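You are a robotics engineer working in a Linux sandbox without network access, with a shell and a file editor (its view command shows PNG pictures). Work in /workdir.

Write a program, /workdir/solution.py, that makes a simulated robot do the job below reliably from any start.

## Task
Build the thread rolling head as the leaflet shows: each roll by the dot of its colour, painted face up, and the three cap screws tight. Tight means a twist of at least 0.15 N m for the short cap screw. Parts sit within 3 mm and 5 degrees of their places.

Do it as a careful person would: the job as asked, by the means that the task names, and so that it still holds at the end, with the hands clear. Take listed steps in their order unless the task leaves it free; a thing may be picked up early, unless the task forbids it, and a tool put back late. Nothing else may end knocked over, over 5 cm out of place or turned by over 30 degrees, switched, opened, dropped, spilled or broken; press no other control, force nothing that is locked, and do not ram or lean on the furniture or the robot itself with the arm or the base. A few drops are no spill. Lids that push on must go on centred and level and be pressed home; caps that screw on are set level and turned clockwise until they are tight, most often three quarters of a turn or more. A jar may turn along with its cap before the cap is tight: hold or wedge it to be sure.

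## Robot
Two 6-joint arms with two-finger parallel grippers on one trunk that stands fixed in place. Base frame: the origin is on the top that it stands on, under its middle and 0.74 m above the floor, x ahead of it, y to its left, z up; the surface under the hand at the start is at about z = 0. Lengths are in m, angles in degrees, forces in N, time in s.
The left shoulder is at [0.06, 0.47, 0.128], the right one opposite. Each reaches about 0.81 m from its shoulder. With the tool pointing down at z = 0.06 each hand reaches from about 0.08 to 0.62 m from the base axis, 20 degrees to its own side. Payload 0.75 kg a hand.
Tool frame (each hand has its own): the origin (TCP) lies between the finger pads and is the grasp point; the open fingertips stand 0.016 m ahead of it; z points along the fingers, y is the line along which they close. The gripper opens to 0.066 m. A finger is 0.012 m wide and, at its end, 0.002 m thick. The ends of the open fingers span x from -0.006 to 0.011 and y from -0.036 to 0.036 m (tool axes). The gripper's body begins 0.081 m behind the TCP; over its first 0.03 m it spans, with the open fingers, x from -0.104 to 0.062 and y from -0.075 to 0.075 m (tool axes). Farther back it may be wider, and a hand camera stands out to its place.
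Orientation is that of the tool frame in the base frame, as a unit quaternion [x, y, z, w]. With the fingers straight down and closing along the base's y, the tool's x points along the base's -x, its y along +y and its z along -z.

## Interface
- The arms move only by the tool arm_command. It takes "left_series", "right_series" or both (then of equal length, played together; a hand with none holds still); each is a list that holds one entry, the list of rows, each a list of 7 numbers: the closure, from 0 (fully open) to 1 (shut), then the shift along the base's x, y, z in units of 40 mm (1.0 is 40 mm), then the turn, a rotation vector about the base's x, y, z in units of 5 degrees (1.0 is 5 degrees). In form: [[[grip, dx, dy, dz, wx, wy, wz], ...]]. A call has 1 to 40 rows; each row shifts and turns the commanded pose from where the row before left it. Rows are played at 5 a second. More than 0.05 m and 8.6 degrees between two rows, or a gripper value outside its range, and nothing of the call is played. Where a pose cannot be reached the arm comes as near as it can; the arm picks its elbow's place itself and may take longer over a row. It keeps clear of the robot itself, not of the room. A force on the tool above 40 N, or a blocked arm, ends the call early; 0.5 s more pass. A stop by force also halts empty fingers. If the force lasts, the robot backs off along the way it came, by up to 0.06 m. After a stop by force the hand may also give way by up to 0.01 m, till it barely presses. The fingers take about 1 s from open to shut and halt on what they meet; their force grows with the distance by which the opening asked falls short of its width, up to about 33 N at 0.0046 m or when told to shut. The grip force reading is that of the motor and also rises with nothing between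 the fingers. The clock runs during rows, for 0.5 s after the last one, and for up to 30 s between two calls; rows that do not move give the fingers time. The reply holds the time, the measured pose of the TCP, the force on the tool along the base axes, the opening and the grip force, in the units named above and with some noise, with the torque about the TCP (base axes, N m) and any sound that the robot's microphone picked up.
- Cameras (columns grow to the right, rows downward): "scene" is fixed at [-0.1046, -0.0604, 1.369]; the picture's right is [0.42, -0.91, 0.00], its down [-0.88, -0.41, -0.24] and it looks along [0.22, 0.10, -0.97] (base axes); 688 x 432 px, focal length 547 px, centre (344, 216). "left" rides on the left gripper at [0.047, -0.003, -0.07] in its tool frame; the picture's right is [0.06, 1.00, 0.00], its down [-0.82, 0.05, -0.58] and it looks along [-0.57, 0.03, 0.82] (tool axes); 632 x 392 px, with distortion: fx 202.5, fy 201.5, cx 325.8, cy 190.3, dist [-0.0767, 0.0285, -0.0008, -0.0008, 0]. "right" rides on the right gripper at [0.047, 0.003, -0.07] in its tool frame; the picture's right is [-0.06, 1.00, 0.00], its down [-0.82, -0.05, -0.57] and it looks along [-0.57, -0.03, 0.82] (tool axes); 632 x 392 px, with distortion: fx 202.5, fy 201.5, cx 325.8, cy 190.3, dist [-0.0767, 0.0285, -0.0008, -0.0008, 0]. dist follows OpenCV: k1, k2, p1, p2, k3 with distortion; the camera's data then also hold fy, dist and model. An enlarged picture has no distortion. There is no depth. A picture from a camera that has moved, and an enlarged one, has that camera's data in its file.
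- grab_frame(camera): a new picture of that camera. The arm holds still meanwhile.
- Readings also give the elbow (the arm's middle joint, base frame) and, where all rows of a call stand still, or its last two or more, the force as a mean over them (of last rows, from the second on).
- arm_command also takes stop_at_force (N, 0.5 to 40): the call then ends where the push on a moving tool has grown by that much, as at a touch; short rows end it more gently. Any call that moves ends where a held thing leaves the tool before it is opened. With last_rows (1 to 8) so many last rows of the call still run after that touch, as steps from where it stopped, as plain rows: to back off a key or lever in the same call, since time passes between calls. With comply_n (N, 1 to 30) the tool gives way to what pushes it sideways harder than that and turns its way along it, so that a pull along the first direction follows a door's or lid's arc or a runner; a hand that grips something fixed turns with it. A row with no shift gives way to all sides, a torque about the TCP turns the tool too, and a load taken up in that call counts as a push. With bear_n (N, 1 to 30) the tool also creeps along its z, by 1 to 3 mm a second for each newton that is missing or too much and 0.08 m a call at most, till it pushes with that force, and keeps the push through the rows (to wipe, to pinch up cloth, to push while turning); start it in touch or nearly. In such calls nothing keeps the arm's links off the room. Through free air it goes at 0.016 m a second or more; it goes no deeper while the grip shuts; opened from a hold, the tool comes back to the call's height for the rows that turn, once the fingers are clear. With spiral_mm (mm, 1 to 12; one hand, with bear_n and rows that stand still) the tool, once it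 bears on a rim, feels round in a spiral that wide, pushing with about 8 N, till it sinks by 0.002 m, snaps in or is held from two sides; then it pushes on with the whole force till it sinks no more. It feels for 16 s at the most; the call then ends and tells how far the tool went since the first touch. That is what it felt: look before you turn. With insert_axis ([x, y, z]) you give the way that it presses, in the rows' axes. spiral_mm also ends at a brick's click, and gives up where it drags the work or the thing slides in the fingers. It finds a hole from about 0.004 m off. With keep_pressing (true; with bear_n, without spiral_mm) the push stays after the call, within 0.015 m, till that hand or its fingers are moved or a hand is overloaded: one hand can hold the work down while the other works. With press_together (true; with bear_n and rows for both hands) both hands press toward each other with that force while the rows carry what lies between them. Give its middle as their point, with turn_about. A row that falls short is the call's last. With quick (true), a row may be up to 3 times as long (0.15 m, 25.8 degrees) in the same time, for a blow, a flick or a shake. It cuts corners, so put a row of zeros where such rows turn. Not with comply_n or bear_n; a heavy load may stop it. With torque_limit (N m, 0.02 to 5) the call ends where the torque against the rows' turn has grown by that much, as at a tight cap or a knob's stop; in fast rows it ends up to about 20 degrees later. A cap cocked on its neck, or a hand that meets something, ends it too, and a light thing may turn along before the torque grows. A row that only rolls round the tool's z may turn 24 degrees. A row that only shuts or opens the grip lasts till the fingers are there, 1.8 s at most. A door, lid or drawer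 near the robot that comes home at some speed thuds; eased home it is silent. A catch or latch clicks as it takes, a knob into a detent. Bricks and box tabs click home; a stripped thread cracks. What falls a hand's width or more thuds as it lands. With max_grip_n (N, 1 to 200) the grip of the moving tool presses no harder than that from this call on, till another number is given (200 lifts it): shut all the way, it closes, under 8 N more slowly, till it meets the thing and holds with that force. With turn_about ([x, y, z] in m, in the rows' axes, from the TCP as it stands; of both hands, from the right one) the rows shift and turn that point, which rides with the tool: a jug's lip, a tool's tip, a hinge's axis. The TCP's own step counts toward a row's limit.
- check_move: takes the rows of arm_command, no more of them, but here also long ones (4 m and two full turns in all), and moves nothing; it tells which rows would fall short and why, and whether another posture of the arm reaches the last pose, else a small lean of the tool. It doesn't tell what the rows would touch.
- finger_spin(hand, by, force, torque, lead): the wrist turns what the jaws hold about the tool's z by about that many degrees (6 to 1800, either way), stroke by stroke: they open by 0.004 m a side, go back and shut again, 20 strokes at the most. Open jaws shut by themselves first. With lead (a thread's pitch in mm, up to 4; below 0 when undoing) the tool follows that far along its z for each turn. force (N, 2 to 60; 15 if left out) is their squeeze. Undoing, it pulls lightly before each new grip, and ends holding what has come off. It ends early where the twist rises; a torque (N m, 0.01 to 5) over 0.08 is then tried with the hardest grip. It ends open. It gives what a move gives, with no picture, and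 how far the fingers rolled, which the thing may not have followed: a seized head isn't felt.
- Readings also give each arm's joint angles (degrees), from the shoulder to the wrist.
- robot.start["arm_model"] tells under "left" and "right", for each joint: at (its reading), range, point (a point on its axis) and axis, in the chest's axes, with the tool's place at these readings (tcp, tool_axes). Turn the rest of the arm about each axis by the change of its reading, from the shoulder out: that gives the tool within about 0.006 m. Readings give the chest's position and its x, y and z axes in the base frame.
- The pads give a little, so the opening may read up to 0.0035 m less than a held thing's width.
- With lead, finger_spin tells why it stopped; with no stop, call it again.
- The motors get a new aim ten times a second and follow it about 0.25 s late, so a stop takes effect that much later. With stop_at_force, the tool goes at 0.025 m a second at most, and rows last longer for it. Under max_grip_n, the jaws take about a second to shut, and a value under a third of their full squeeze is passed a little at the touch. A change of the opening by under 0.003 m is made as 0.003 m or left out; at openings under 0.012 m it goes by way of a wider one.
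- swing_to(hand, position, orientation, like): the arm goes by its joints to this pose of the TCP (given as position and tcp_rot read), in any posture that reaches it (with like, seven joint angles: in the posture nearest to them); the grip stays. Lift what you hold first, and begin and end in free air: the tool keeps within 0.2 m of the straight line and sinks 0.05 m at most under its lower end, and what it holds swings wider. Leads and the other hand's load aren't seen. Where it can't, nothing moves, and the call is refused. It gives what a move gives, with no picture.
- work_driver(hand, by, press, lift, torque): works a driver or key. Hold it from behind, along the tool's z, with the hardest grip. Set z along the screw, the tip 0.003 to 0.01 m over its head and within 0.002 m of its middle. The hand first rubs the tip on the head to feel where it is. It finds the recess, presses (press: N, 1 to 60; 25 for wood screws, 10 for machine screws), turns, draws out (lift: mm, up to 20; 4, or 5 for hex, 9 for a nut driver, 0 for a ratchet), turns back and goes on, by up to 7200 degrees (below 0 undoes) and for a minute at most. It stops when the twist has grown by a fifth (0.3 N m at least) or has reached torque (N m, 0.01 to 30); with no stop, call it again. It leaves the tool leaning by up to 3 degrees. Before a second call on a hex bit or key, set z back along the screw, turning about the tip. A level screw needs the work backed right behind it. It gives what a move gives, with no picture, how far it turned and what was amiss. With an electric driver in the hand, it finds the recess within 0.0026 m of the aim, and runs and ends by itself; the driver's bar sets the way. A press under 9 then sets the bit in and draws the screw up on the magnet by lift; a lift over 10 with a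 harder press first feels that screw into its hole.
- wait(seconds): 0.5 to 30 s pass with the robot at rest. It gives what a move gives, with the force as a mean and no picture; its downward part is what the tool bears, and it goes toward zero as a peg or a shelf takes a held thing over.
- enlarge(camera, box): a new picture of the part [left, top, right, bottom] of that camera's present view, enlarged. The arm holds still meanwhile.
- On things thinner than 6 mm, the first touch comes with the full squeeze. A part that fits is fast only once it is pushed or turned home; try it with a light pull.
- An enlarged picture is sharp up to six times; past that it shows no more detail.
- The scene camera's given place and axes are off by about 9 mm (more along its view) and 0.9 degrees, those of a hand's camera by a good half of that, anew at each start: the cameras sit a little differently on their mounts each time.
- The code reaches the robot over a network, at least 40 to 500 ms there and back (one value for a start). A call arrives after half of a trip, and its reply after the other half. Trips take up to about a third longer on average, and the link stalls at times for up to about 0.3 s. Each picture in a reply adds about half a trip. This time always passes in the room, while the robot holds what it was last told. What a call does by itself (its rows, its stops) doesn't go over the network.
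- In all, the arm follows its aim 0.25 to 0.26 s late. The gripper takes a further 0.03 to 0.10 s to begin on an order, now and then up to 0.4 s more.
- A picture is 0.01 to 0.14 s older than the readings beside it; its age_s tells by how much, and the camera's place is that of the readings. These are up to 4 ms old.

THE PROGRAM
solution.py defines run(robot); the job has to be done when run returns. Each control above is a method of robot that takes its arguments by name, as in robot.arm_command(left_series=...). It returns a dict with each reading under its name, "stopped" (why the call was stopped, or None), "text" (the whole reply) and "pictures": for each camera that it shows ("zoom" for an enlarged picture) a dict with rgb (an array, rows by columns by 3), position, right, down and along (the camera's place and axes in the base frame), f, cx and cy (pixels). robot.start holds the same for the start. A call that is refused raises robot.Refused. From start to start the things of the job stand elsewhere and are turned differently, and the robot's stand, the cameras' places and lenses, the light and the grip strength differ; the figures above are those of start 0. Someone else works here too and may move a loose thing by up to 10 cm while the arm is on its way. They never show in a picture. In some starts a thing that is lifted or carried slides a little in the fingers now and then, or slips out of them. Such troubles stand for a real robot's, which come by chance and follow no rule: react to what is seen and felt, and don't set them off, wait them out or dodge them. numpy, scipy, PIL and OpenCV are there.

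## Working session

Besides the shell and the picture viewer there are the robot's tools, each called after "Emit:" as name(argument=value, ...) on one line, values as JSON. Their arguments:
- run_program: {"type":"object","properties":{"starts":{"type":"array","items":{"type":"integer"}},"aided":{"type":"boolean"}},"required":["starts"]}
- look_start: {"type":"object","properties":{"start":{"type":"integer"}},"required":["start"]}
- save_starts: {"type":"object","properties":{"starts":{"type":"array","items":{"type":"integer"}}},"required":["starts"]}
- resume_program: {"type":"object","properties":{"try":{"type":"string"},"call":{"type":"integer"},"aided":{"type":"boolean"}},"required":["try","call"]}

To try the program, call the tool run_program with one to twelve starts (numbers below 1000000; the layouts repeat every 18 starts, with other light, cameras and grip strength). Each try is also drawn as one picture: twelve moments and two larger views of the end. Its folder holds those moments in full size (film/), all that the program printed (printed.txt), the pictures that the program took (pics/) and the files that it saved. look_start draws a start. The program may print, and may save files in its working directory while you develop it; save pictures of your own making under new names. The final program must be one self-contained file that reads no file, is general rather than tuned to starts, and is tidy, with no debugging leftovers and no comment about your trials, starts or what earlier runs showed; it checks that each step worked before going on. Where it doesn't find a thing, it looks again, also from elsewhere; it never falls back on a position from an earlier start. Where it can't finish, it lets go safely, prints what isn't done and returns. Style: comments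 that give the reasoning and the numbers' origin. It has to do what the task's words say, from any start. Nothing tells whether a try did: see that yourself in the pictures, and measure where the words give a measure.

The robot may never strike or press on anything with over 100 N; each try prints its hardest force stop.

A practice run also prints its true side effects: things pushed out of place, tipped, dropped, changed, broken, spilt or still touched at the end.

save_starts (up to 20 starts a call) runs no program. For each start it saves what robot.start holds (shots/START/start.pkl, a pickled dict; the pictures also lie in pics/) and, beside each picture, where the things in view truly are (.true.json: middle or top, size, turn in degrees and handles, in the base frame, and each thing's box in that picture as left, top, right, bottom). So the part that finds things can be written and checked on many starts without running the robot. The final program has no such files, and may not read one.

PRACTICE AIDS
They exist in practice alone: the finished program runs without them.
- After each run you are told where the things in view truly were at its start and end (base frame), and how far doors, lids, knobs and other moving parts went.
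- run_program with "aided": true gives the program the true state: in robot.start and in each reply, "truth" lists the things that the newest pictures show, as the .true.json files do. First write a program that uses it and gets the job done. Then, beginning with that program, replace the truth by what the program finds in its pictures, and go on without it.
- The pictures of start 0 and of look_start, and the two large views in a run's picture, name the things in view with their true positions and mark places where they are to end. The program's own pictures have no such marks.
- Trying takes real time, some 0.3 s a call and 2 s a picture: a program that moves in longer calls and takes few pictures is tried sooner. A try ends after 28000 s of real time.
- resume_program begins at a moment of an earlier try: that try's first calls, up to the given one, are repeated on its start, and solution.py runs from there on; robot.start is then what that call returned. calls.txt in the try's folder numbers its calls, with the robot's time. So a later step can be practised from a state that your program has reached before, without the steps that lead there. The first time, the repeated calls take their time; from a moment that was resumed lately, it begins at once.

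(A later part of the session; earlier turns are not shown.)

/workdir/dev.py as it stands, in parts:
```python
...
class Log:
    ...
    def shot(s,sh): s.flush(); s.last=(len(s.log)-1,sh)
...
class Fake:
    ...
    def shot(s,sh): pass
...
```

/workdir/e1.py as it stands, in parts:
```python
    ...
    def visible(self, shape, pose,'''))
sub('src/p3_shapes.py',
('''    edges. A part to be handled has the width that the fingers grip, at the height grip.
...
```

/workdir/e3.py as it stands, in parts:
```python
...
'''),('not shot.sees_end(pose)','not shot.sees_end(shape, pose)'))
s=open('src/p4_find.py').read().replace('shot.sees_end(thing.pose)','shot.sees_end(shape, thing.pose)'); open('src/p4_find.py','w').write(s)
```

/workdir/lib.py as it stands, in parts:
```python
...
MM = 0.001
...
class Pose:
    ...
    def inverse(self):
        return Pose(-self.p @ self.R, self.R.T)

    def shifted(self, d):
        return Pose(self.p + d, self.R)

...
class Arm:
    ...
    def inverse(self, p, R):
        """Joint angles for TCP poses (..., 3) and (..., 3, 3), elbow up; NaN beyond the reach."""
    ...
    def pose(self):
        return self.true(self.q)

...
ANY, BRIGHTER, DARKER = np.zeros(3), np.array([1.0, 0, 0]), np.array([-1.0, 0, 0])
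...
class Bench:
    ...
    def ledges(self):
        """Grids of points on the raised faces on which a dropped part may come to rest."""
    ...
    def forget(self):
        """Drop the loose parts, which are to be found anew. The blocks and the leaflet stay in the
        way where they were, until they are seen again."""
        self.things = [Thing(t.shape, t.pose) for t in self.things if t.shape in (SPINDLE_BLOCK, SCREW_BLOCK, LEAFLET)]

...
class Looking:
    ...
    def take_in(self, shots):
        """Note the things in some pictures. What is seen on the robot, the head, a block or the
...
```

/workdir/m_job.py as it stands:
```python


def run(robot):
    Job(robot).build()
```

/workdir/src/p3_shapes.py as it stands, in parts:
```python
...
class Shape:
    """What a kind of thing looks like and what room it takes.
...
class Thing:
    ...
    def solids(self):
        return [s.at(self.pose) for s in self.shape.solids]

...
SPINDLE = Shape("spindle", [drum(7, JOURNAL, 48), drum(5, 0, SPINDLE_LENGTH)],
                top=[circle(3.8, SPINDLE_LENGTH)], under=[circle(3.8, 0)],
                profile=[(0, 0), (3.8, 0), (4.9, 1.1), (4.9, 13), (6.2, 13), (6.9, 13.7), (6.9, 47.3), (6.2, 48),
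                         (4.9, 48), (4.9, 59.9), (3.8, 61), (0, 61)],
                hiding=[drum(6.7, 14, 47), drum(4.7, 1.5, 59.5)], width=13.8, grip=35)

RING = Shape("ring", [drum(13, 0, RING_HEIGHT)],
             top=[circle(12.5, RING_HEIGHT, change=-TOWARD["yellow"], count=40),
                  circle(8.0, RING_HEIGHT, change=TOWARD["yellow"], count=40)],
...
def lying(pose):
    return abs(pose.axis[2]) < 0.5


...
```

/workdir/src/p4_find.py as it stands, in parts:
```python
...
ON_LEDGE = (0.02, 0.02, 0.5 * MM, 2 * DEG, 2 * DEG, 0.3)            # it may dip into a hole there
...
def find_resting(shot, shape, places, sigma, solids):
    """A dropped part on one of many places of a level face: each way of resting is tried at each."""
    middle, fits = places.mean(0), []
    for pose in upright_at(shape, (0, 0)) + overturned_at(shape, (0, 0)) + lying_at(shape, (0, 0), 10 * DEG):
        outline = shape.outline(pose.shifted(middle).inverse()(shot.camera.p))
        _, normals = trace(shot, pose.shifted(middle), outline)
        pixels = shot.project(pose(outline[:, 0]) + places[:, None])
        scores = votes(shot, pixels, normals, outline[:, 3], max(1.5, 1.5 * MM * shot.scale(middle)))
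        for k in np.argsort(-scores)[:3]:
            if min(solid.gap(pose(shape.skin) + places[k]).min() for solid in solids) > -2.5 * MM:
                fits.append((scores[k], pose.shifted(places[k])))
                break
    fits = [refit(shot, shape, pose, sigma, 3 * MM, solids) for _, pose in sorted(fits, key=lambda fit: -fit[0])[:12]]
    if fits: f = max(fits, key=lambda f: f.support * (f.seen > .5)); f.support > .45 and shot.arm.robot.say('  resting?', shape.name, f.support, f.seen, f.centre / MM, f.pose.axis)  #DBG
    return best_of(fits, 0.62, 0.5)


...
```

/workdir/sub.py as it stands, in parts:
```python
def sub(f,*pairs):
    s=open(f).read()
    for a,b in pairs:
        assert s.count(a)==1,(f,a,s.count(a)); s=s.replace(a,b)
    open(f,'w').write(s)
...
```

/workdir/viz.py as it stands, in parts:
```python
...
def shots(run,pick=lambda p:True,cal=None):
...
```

View /workdir/v/a.png

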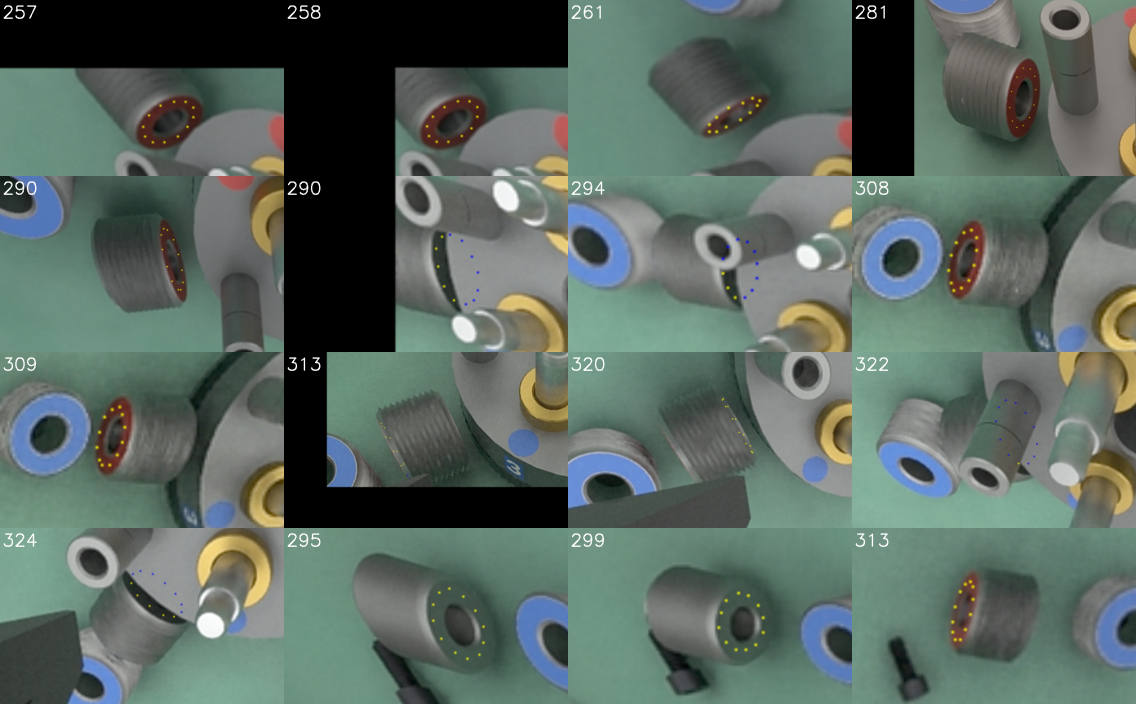

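```bash
cd /workdir; python3 - <<'E'
from sub import sub, cut
sub('src/p3_shapes.py',('''
RING = Shape("ring", [drum''','''# The flanks of a lying spindle mirror its ground; what stands out is the light along its back.
SPINDLE_GLINT = Shape("spindle", SPINDLE.solids, contour=DARKER,
                      profile=[(0, 0), (2.8, 0), (2.8, 13), (4, 13), (4, 48), (2.8, 48), (2.8, 61), (0, 61)])

RING = Shape("ring", [drum'''))
sub('src/p4_find.py',('''        outline = shape.outline(pose.shifted(middle).inverse()(shot.camera.p))
''','''        telling = SPINDLE_GLINT if shape is SPINDLE and lying(pose) else shape
        outline = telling.outline(pose.shifted(middle).inverse()(shot.camera.p))
'''))
E
./build.sh m_job.py; cat > t20.py <<'E'
from viz import *; from t11 import ck
import time
for run,n,b in (('runs/030_start209',201,262),('runs/028_start77',278,330),('runs/028_start75',154,205)):
    J=ck(run,n); J.mirages=[]; lg,notes,A,S=shots(run,lambda p:n<p['i']<b)
    for a in A.values(): a.robot.say=lambda *a:None
    for a in J.arms: a.held=None
    J.bench.forget(); J.take_in(S[:18])
    T=[t for l in lg[n+4:b] for t in l[2].get('truth') or []]
    sp=[t for t in T if t['name']=='roll spindle' and t['centre'][2]>.02 and t['tilt']>45][-1]; print(run,sp['centre'],sp['tilt'],sp['yaw'])
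    L=list(J.bench.ledges()); k=0; t0=time.time()
    for s in S:
        if s.p['tag']!='ledge': continue
        for f in find_resting(s,SPINDLE,L[k//4],ON_LEDGE,J.bench.solids()): print('  ',s.p['i'],k//4,round(f.support,2),round(f.seen,2),np.round(f.centre/MM),np.round(f.pose.axis,2))
        k+=1
        if k==12: break
    print(time.time()-t0)
E
python3 t20.py
```

```text
runs/030_start209 [0.314, 0.201, 0.029] 91 -11.0
   252 1 0.78 1.0 [310. 199.  32.] [0.23 0.97 0.03]
8.370238542556763
runs/028_start77 [0.182, 0.107, 0.041] 90 33.0
   317 0 0.78 0.81 [182. 104.  41.] [ 0.52 -0.85  0.01]
   319 0 0.69 0.93 [184. 103.  38.] [ 0.51 -0.85 -0.09]
   321 0 0.87 0.71 [182. 104.  41.] [ 0.51 -0.86  0.01]
   323 0 0.83 1.0 [182. 105.  41.] [ 0.5  -0.86 -0.03]
5.9234373569488525
runs/028_start75 [0.222, 0.199, 0.041] 90 -104.0
   196 0 0.77 0.57 [214. 197.  40.] [ 0.98 -0.2  -0.05]
5.936245441436768
```

```bash
cd /workdir; cat > t21.py <<'E'
from viz import *; from t11 import ck
import lib
run,n,b='runs/030_start209',201,262
J=ck(run,n); J.mirages=[]; lg,notes,A,S=shots(run,lambda p:n<p['i']<b)
for a in A.values(): a.robot.say=lambda *a:None
for a in J.arms: a.held=None
J.bench.forget(); J.take_in(S[:18]); L=list(J.bench.ledges())
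old=lib.refit
def spy(shot,shape,pose,*a):
    f=old(shot,shape,pose,*a); print('   ',np.round(pose(shape.middle)/MM),np.round(pose.axis,2),'->',np.round(f.centre/MM),np.round(f.pose.axis,2),round(f.support,2),round(f.seen,2)); return f
lib.refit=spy
for s in S:
    if s.p['i'] in (250,254): print(s.p['i']); find_resting(s,SPINDLE,L[1],ON_LEDGE,J.bench.solids())
E
python3 t21.py | head -28
```

```text
250
    [306. 205.  31.] [0.17 0.98 0.  ] -> [308. 204.  31.] [0.18 0.98 0.02] 0.43 0.91
    [306. 205.  31.] [-0.17 -0.98  0.  ] -> [308. 206.  30.] [-0.18 -0.98 -0.03] 0.45 0.91
    [313. 145.  54.] [0. 0. 1.] -> [312. 144.  54.] [0.06 0.01 1.  ] 0.32 0.9
    [306. 190.  31.] [-0. -1.  0.] -> [304. 189.  32.] [ 0.03 -1.    0.08] 0.36 0.91
    [306. 190.  31.] [0. 1. 0.] -> [304. 191.  29.] [-0.03  1.   -0.04] 0.37 0.91
    [293. 202.  31.] [0.34 0.94 0.  ] -> [294. 201.  30.] [ 0.34  0.94 -0.01] 0.25 0.9
    [293. 202.  31.] [-0.34 -0.94  0.  ] -> [294. 199.  32.] [-0.35 -0.94  0.07] 0.25 0.91
    [300. 203.  31.] [ 0.17 -0.98  0.  ] -> [299. 205.  31.] [ 0.13 -0.99 -0.01] 0.31 0.91
    [307. 158.  31.] [-0.17  0.98  0.  ] -> [308. 159.  30.] [-0.18  0.98 -0.05] 0.27 0.92
    [312. 191.  31.] [ 0.34 -0.94  0.  ] -> [314. 189.  33.] [ 0.28 -0.96  0.07] 0.35 0.91
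    [312. 191.  31.] [-0.34  0.94  0.  ] -> [314. 192.  29.] [-0.3   0.95 -0.05] 0.33 0.9
    [317. 174.  31.] [0.5  0.87 0.  ] -> [317. 175.  30.] [ 0.48  0.87 -0.07] 0.18 0.92
254
    [308. 198.  31.] [0.17 0.98 0.  ] -> [307. 199.  28.] [ 0.2   0.98 -0.08] 0.43 0.93
    [308. 198.  31.] [-0.17 -0.98  0.  ] -> [306. 199.  34.] [-0.29 -0.95  0.06] 0.31 0.92
    [328. 193.  54.] [0. 0. 1.] -> [326. 194.  54.] [ 0.03 -0.03  1.  ] 0.38 0.91
    [305. 187.  31.] [0.34 0.94 0.  ] -> [305. 189.  28.] [ 0.35  0.94 -0.07] 0.32 0.93
    [305. 187.  31.] [-0.34 -0.94  0.  ] -> [304. 189.  33.] [-0.38 -0.92  0.08] 0.28 0.92
    [308. 214.  31.] [0. 1. 0.] -> [308. 213.  31.] [0.04 1.   0.02] 0.35 0.95
    [308. 214.  31.] [-0. -1.  0.] -> [308. 213.  30.] [-0.04 -1.   -0.02] 0.34 0.95
    [313. 197.  31.] [-0.5  -0.87  0.  ] -> [313. 198.  31.] [-0.5  -0.87  0.03] 0.26 0.93
    [313. 197.  31.] [0.5  0.87 0.  ] -> [313. 198.  30.] [ 0.49  0.87 -0.01] 0.29 0.94
    [266. 116.  31.] [0.64 0.77 0.  ] -> [267. 116.  31.] [ 0.6  0.8 -0. ] 0.11 0.6
    [266. 116.  31.] [-0.64 -0.77  0.  ] -> [266. 117.  31.] [-0.61 -0.79  0.  ] 0.11 0.6
    [277. 123.  31.] [ 0.34 -0.94  0.  ] -> [276. 123.  31.] [ 0.36 -0.93 -0.  ] 0.16 0.76
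```

```bash
cd /workdir; ls; wc -l src/*.py; cat final.sh
```

```text
__pycache__
a1.py
a10.py
a11.py
a12.py
a13.py
a14.py
a15.py
a16.py
a17.py
a18.py
a19.py
a2.py
a3.py
a4.py
a5.py
a6.py
a7.py
a8.py
a9.py
bm.py
bm2.py
build.sh
dev.py
doc.txt
dr.sh
e1.py
e2.py
e3.py
ev.py
final.sh
final_029.py
fs.py
hs.py
kk.py
lib.py
ln.py
ln2.py
lt.py
m_cal.py
m_chk.py
m_col.py
m_drop.py
m_drop_old.py
m_job.py
m_mot.py
m_ramp.py
m_res.py
m_sur.py
m_tq.py
meas.py
mo.py
mo2.py
mo3.py
mo4.py
mo5.py
mo6.py
mo7.py
mont.py
nl.py
off.py
off2.py
pc.py
pics
pl.py
pv.py
replay.py
rs.py
runs
shots
sl.py
solution.py
src
src_017
src_023
src_026
src_027
src_028
src_029
src_030
start0
sub.py
t1.py
t10.py
t11.py
t12.py
t13.py
t14.py
t15.py
t16.py
t17.py
t18.py
t19.py
t2.py
t20.py
t21.py
t3.py
t4.py
t5.py
t6.py
t7.py
t7b.py
t8.py
t9.py
t9b.py
t9c.py
tp.py
tp2.py
tw.py
tw2.py
v
vis0.py
viz.py
   165 src/p0_head.py
   338 src/p1_arm.py
   316 src/p2_vision.py
   199 src/p3_shapes.py
   217 src/p4_find.py
   153 src/p5_bench.py
   189 src/p6_plan.py
   170 src/p7_look.py
   268 src/p8_handle.py
   133 src/p8r_recover.py
    95 src/p8t_turn.py
   215 src/p9_job.py
  2458 total
#!/bin/bash
# final.sh -> self-contained solution.py
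cat src/p*.py > lib.py
{ cat doc.txt; cat src/p*.py m_job.py | grep -v '#DBG'; } > solution.py
python3 -c "import solution"; grep -nE "robot\.(say|note|tag|shot|checkpoint|truth)|DBG|open\(" solution.py; python3 -m pyflakes solution.py 2>/dev/null; wc -l solution.py
```

```bash
cd /workdir; cat src/p9*.py
```

```text
# ---------------------------------------------------------------- the job

MOST_TROUBLES = 8               # in a row, with no part added and no screw tightened


class Job(Recovering):
    """Builds the head step by step."""

    def __init__(self, robot):
        super().__init__(robot)
        self.trail = []         # where the body stood before each time that it was slid
        self.tight = set()      # the keys of the tight screws
        self.tried = []         # a screw's key for each time that it was begun

    def choose(self, keys):
        """The easiest way to bring some loose part straight to one of these seats."""
        options = []
        for arm in self.arms:
            for thing in self.bench.choices(keys[0][0]):
                ways = grasps(self.bench, arm, thing)
                for key in keys:
                    cost, hold = transfer(self.bench, arm, thing, self.bench.head.pose * unscrewed(key), ways)
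                    options.append((cost + (arm in self.parked), arm, thing, hold))
        if not options:
            raise Trouble(f"no {keys[0][0].name} is to be seen")
        return min(options, key=lambda option: option[0])

    def hand_over(self, keys, to_beat):
        """Set a part down where, and so that, an arm can take it to one of these seats at less
        than that cost; returns whether there was such a way."""
        bench, shape, best = self.bench, keys[0][0], (np.inf,)

        def onward(thing, pose):
            cost = min(transfer(bench, arm, Thing(shape, pose), bench.head.pose * unscrewed(keys[0]))[0] for arm in self.arms)
            if thing.pose.axis[2] < -0.5 and lying(pose):       # half way up is a gain in itself
                return min(cost, 30)
            return cost if cost < to_beat - 3 else np.inf

        for thing in bench.choices(shape):
            ways = {arm: grasps(bench, arm, thing) for arm in self.arms}
            for spot in bench.free_places(shape, thing)[:90:6]:
                for pose in upright_at(shape, spot) * (shape is not SCREW) + lying_at(shape, spot):
                    cost, hold, arm = min((transfer(bench, arm, thing, pose, ways[arm]) + (arm,) for arm in self.arms),
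                                          key=lambda option: option[0])
                    if cost < best[0]:
                        best = min(best, (cost + onward(thing, pose), arm, thing, hold, pose), key=lambda option: option[0])
                if best[0] < 16:
                    break
            if best[0] < np.inf:
                cost, arm, thing, hold, pose = best
                self.robot.say('hand over', shape.name, arm.name, cost, thing.centre / MM, pose.p / MM, pose.axis)  #DBG
                if self.take(arm, thing, hold):
                    self.set_down(arm, pose)
                return True
        return False

    def fetch(self, keys):
        """Take up a part for one of these seats, or move it to where that is easier."""
        self.robot.tag = keys[0][0].name; self.robot.checkpoint(self, globals())  #DBG
        cost, arm, thing, hold = self.choose(keys)
        if cost > 25 and self.hand_over(keys, cost):
            return
        if cost == np.inf:
            pushed = self.push_free(thing.shape)
            raise Trouble(f"the {thing.shape.name} " + ("had to be pushed free" if pushed else "cannot be brought to the head"))
        self.robot.say('fetch', thing.shape.name, arm.name, cost, thing.centre / MM, 'lean', angle_between((thing.pose * hold).axis, -EZ) / DEG)  #DBG
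        self.take(arm, thing, hold)

    def deliver(self, arm, keys):
        """Put the load on at the easiest of these seats, or aside if its hold suits none."""
        self.robot.tag = arm.held.shape.name  #DBG
        cost, key = min(((self.way_on(arm, key)[0], key) for key in keys if key[0] is arm.held.shape),
                        key=lambda option: option[0], default=(np.inf, None))
        self.robot.say('deliver', arm.held.shape.name, key and key[1], cost, 'lean', angle_between(arm.held.pose.axis, -EZ) / DEG)  #DBG
        if cost == np.inf:
            self.put_aside(arm)
        else:
            self.put_on(arm, key)

    def spin_pose(self, place):
        """The cost, the arm and the tool's pose with which a screw's head at a place is turned.
        The tool stands on the screw's axis, and leans only as far as the arm's reach demands."""
        way, lean = (x.ravel() for x in np.meshgrid(np.arange(12) * 30 * DEG, np.array([0, 2, 4, 6, 9]) * DEG))
        options = []
        for arm in self.arms:
            R = turn(heading(way) * lean[:, None]) @ pointing(np.arctan2(*(place - arm.shoulder)[1::-1]))
            p = place - PINCH[2] * R[..., 2]
            q = arm.solve(p, R, SPARE)
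            cost = (lean / (3 * DEG))**2 + (np.maximum(65 * DEG - q[:, 2], 0) / (12 * DEG))**2 + (arm is self.right)
            cost += sum(12 * np.exp(-(length((q - bad)[:, :5]) / (5 * DEG))**2) for bad in arm.shunned)
            options += [(c, arm, Pose(*pose)) for c, *pose in zip(cost, p, R) if not np.isnan(c)]
        return min(options, key=lambda option: option[0], default=(np.inf, None, None))

    def tighten(self, key):
        """Turn a screw in with the fingers till it is tight."""
        bench = self.bench
        self.robot.tag = 'tighten'; self.robot.checkpoint(self, globals())  #DBG
        self.tried.append(key)

        def stance():
            _, arm, pose = self.spin_pose((bench.head.pose * bench.mounted[key].pose)(TURNING_GRIP))
            if not arm:
                raise Trouble("no arm reaches the screw upright")
            self.go(arm, pose.shifted(30 * MM * EZ))
            return arm, pose

        self.inspect(stance()[0], key)
        arm, upright = stance()
        self.robot.say('tighten', key[1], arm.name, angle_between(upright.axis, -EZ) / DEG, 'height', bench.height(key) / MM)  #DBG
        self.come_down(arm, upright, SCREW.width + TO_TAKE)
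        turning = Turning(bench, arm, key, upright)
        turning.run_down()
        twist = turning.draw_tight()
        self.let_go(arm, SCREW, 20 * MM)
        arm.roll_to(0)
        self.inspect(arm, key)
        if bench.height(key) > 2 * MM:
            raise Trouble("the screw is stuck above its seat")
        self.tight.add(key)
        print(f"Screw {key[1] + 1} is tight, at a twist of {twist:.2f} N m.")

    def draw_out(self):
        """Slide the bare body outward if a post stands too near the trunk to be reached upright.
        The shut fingers pull it by its bore, so it does not turn. It is meant to end within 40 mm
        of where it was found; returns whether it was moved."""
        bench, arm = self.bench, self.left
        origin = (self.trail + [bench.head.pose.p])[0]

        def cost(shift):
            return sum(self.spin_pose(bench.head.pose(np.r_[post, POST_TOP + 20] * MM) + shift)[0] for post in POSTS)

        def free(shift):
            edge = np.vstack([bench.head.pose(rim(62 * MM, 2 * MM, count=48)) + share * shift for share in (0.5, 1)])
            return min(solid.gap(edge).min() for thing in bench.things for solid in thing.obstacles) > 0

        # A short pull is lost in the arm's give, so a further one has to be worth more.
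        if len(self.trail) > 2 or cost(0) < (8 if self.trail else 4):
            return False
        goals = [origin + far * heading(way) for far in np.array([15, 25, 35, 40]) * MM for way in np.arange(-5, 6) * 15 * DEG]
        shifts = [(goal - bench.head.pose.p) * (1, 1, 0) for goal in goals]
        shift = min(filter(free, shifts), key=lambda s: min(cost(s), 99) + length(s) / (50 * MM), default=0 * EZ)
        bore = (BODY_TOP - 4) * MM * EZ
        R = pointing(*(x.ravel() for x in np.meshgrid(SPINS, np.array([0, 8, 16, -8, -16]) * DEG)))
        p, hand = bench.head.pose(bore) - R @ PINCH, hand_points(0)
        ways = costs(bench, arm, p + 12 * MM * EZ, R, hand) + costs(bench, arm, p + shift, R, hand, bench.head)
        self.robot.tag = 'draw'; self.robot.checkpoint(self, globals()); self.robot.say('draw out', shift / MM, cost(0), cost(shift), ways.min())  #DBG
        if not cost(shift) < cost(0) - 1 or length(shift) > 50 * MM or ways.min() == np.inf:
            return False
        R = R[np.argmin(ways)]
        self.go(arm, Pose(bench.head.pose(bore) - R @ PINCH + 75 * MM * EZ, R))
        self.look_at_head(self.picture_of_head(arm))
        start = Pose(bench.head.pose(bore) - R @ PINCH, R)
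        self.come_down(arm, start, 0)
        self.trail.append(bench.head.pose.p)
        # The soft arm trails its aim by some 15 mm under the body's friction; that is added on.
        play = 5 * MM * unit(shift)         # of the fingers in the bore
        end, lead = start.shifted(shift + play), np.zeros(3)
        for _ in range(4):
            arm.ease_to(end.shifted(lead), PINCH, 4 * MM, touching=True)
            lag = -arm.off_by(end, PINCH)
            self.robot.say('  pulled', lag / MM, arm.force)  #DBG
            if length(lag) < 3 * MM:
                break
            lead = np.clip(lead + 0.8 * lag, -22 * MM, 22 * MM)
        moved = (arm.pose(PINCH) - start(PINCH) - play) * (1, 1, 0)
        bench.head = Thing(bench.head.shape, bench.head.pose.shifted(moved))
        arm.ease_to(start.shifted(moved + 5 * MM * EZ), PINCH, touching=True)
        arm.ease_to(start.shifted(moved + 75 * MM * EZ), PINCH, 15 * MM)
        arm.set_opening(FULL_OPENING)
        self.look_at_head(self.picture_of_head(arm))
        return True

    def undone(self):
        """What is still to do, in words."""
        return ([f"{shape.name} {i + 1} is not on" for keys in STEPS for shape, i in keys if (shape, i) not in self.bench.mounted]
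                + [f"screw {key[1] + 1} is not tight" for key in STEPS[-1] if key not in self.tight])

    def advance(self):
        """Do the next thing. All three screws go in before any is tightened, as the plate has play."""
        self.tight &= set(self.bench.mounted)
        keys, loaded = self.bench.open_seats(), [arm for arm in self.arms if arm.held]
        if loaded:
            self.deliver(loaded[0], keys)
        elif not self.handled and self.draw_out():
            pass
        elif keys:
            self.fetch(keys)
        else:
            self.tighten(min((key for key in STEPS[-1] if key not in self.tight), key=self.tried.count))

    def build(self):
        """Work through the steps. After a trouble: get clear, take stock and go on from there."""
        troubles, fewest, lost = 0, len(self.undone()), True
        for _ in range(150):
            try:
                if lost:
                    if troubles:
                        self.get_clear()
                    self.take_stock()
                    lost = False
                if not self.undone():
                    break
                self.advance()
            except (Trouble, self.robot.Refused) as trouble:
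                print(f"Trouble: {trouble}")
                self.robot.say('TROUBLE', trouble); self.robot.checkpoint(self, globals())  #DBG
                troubles, lost = troubles + 1, True
                if troubles > MOST_TROUBLES:
                    break
            if len(self.undone()) < fewest:
                troubles, fewest = 0, len(self.undone())
        self.get_clear(and_park=True)
        print("Not done: " + "; ".join(self.undone()) if self.undone() else "The head is built and its screws are tight.")
```

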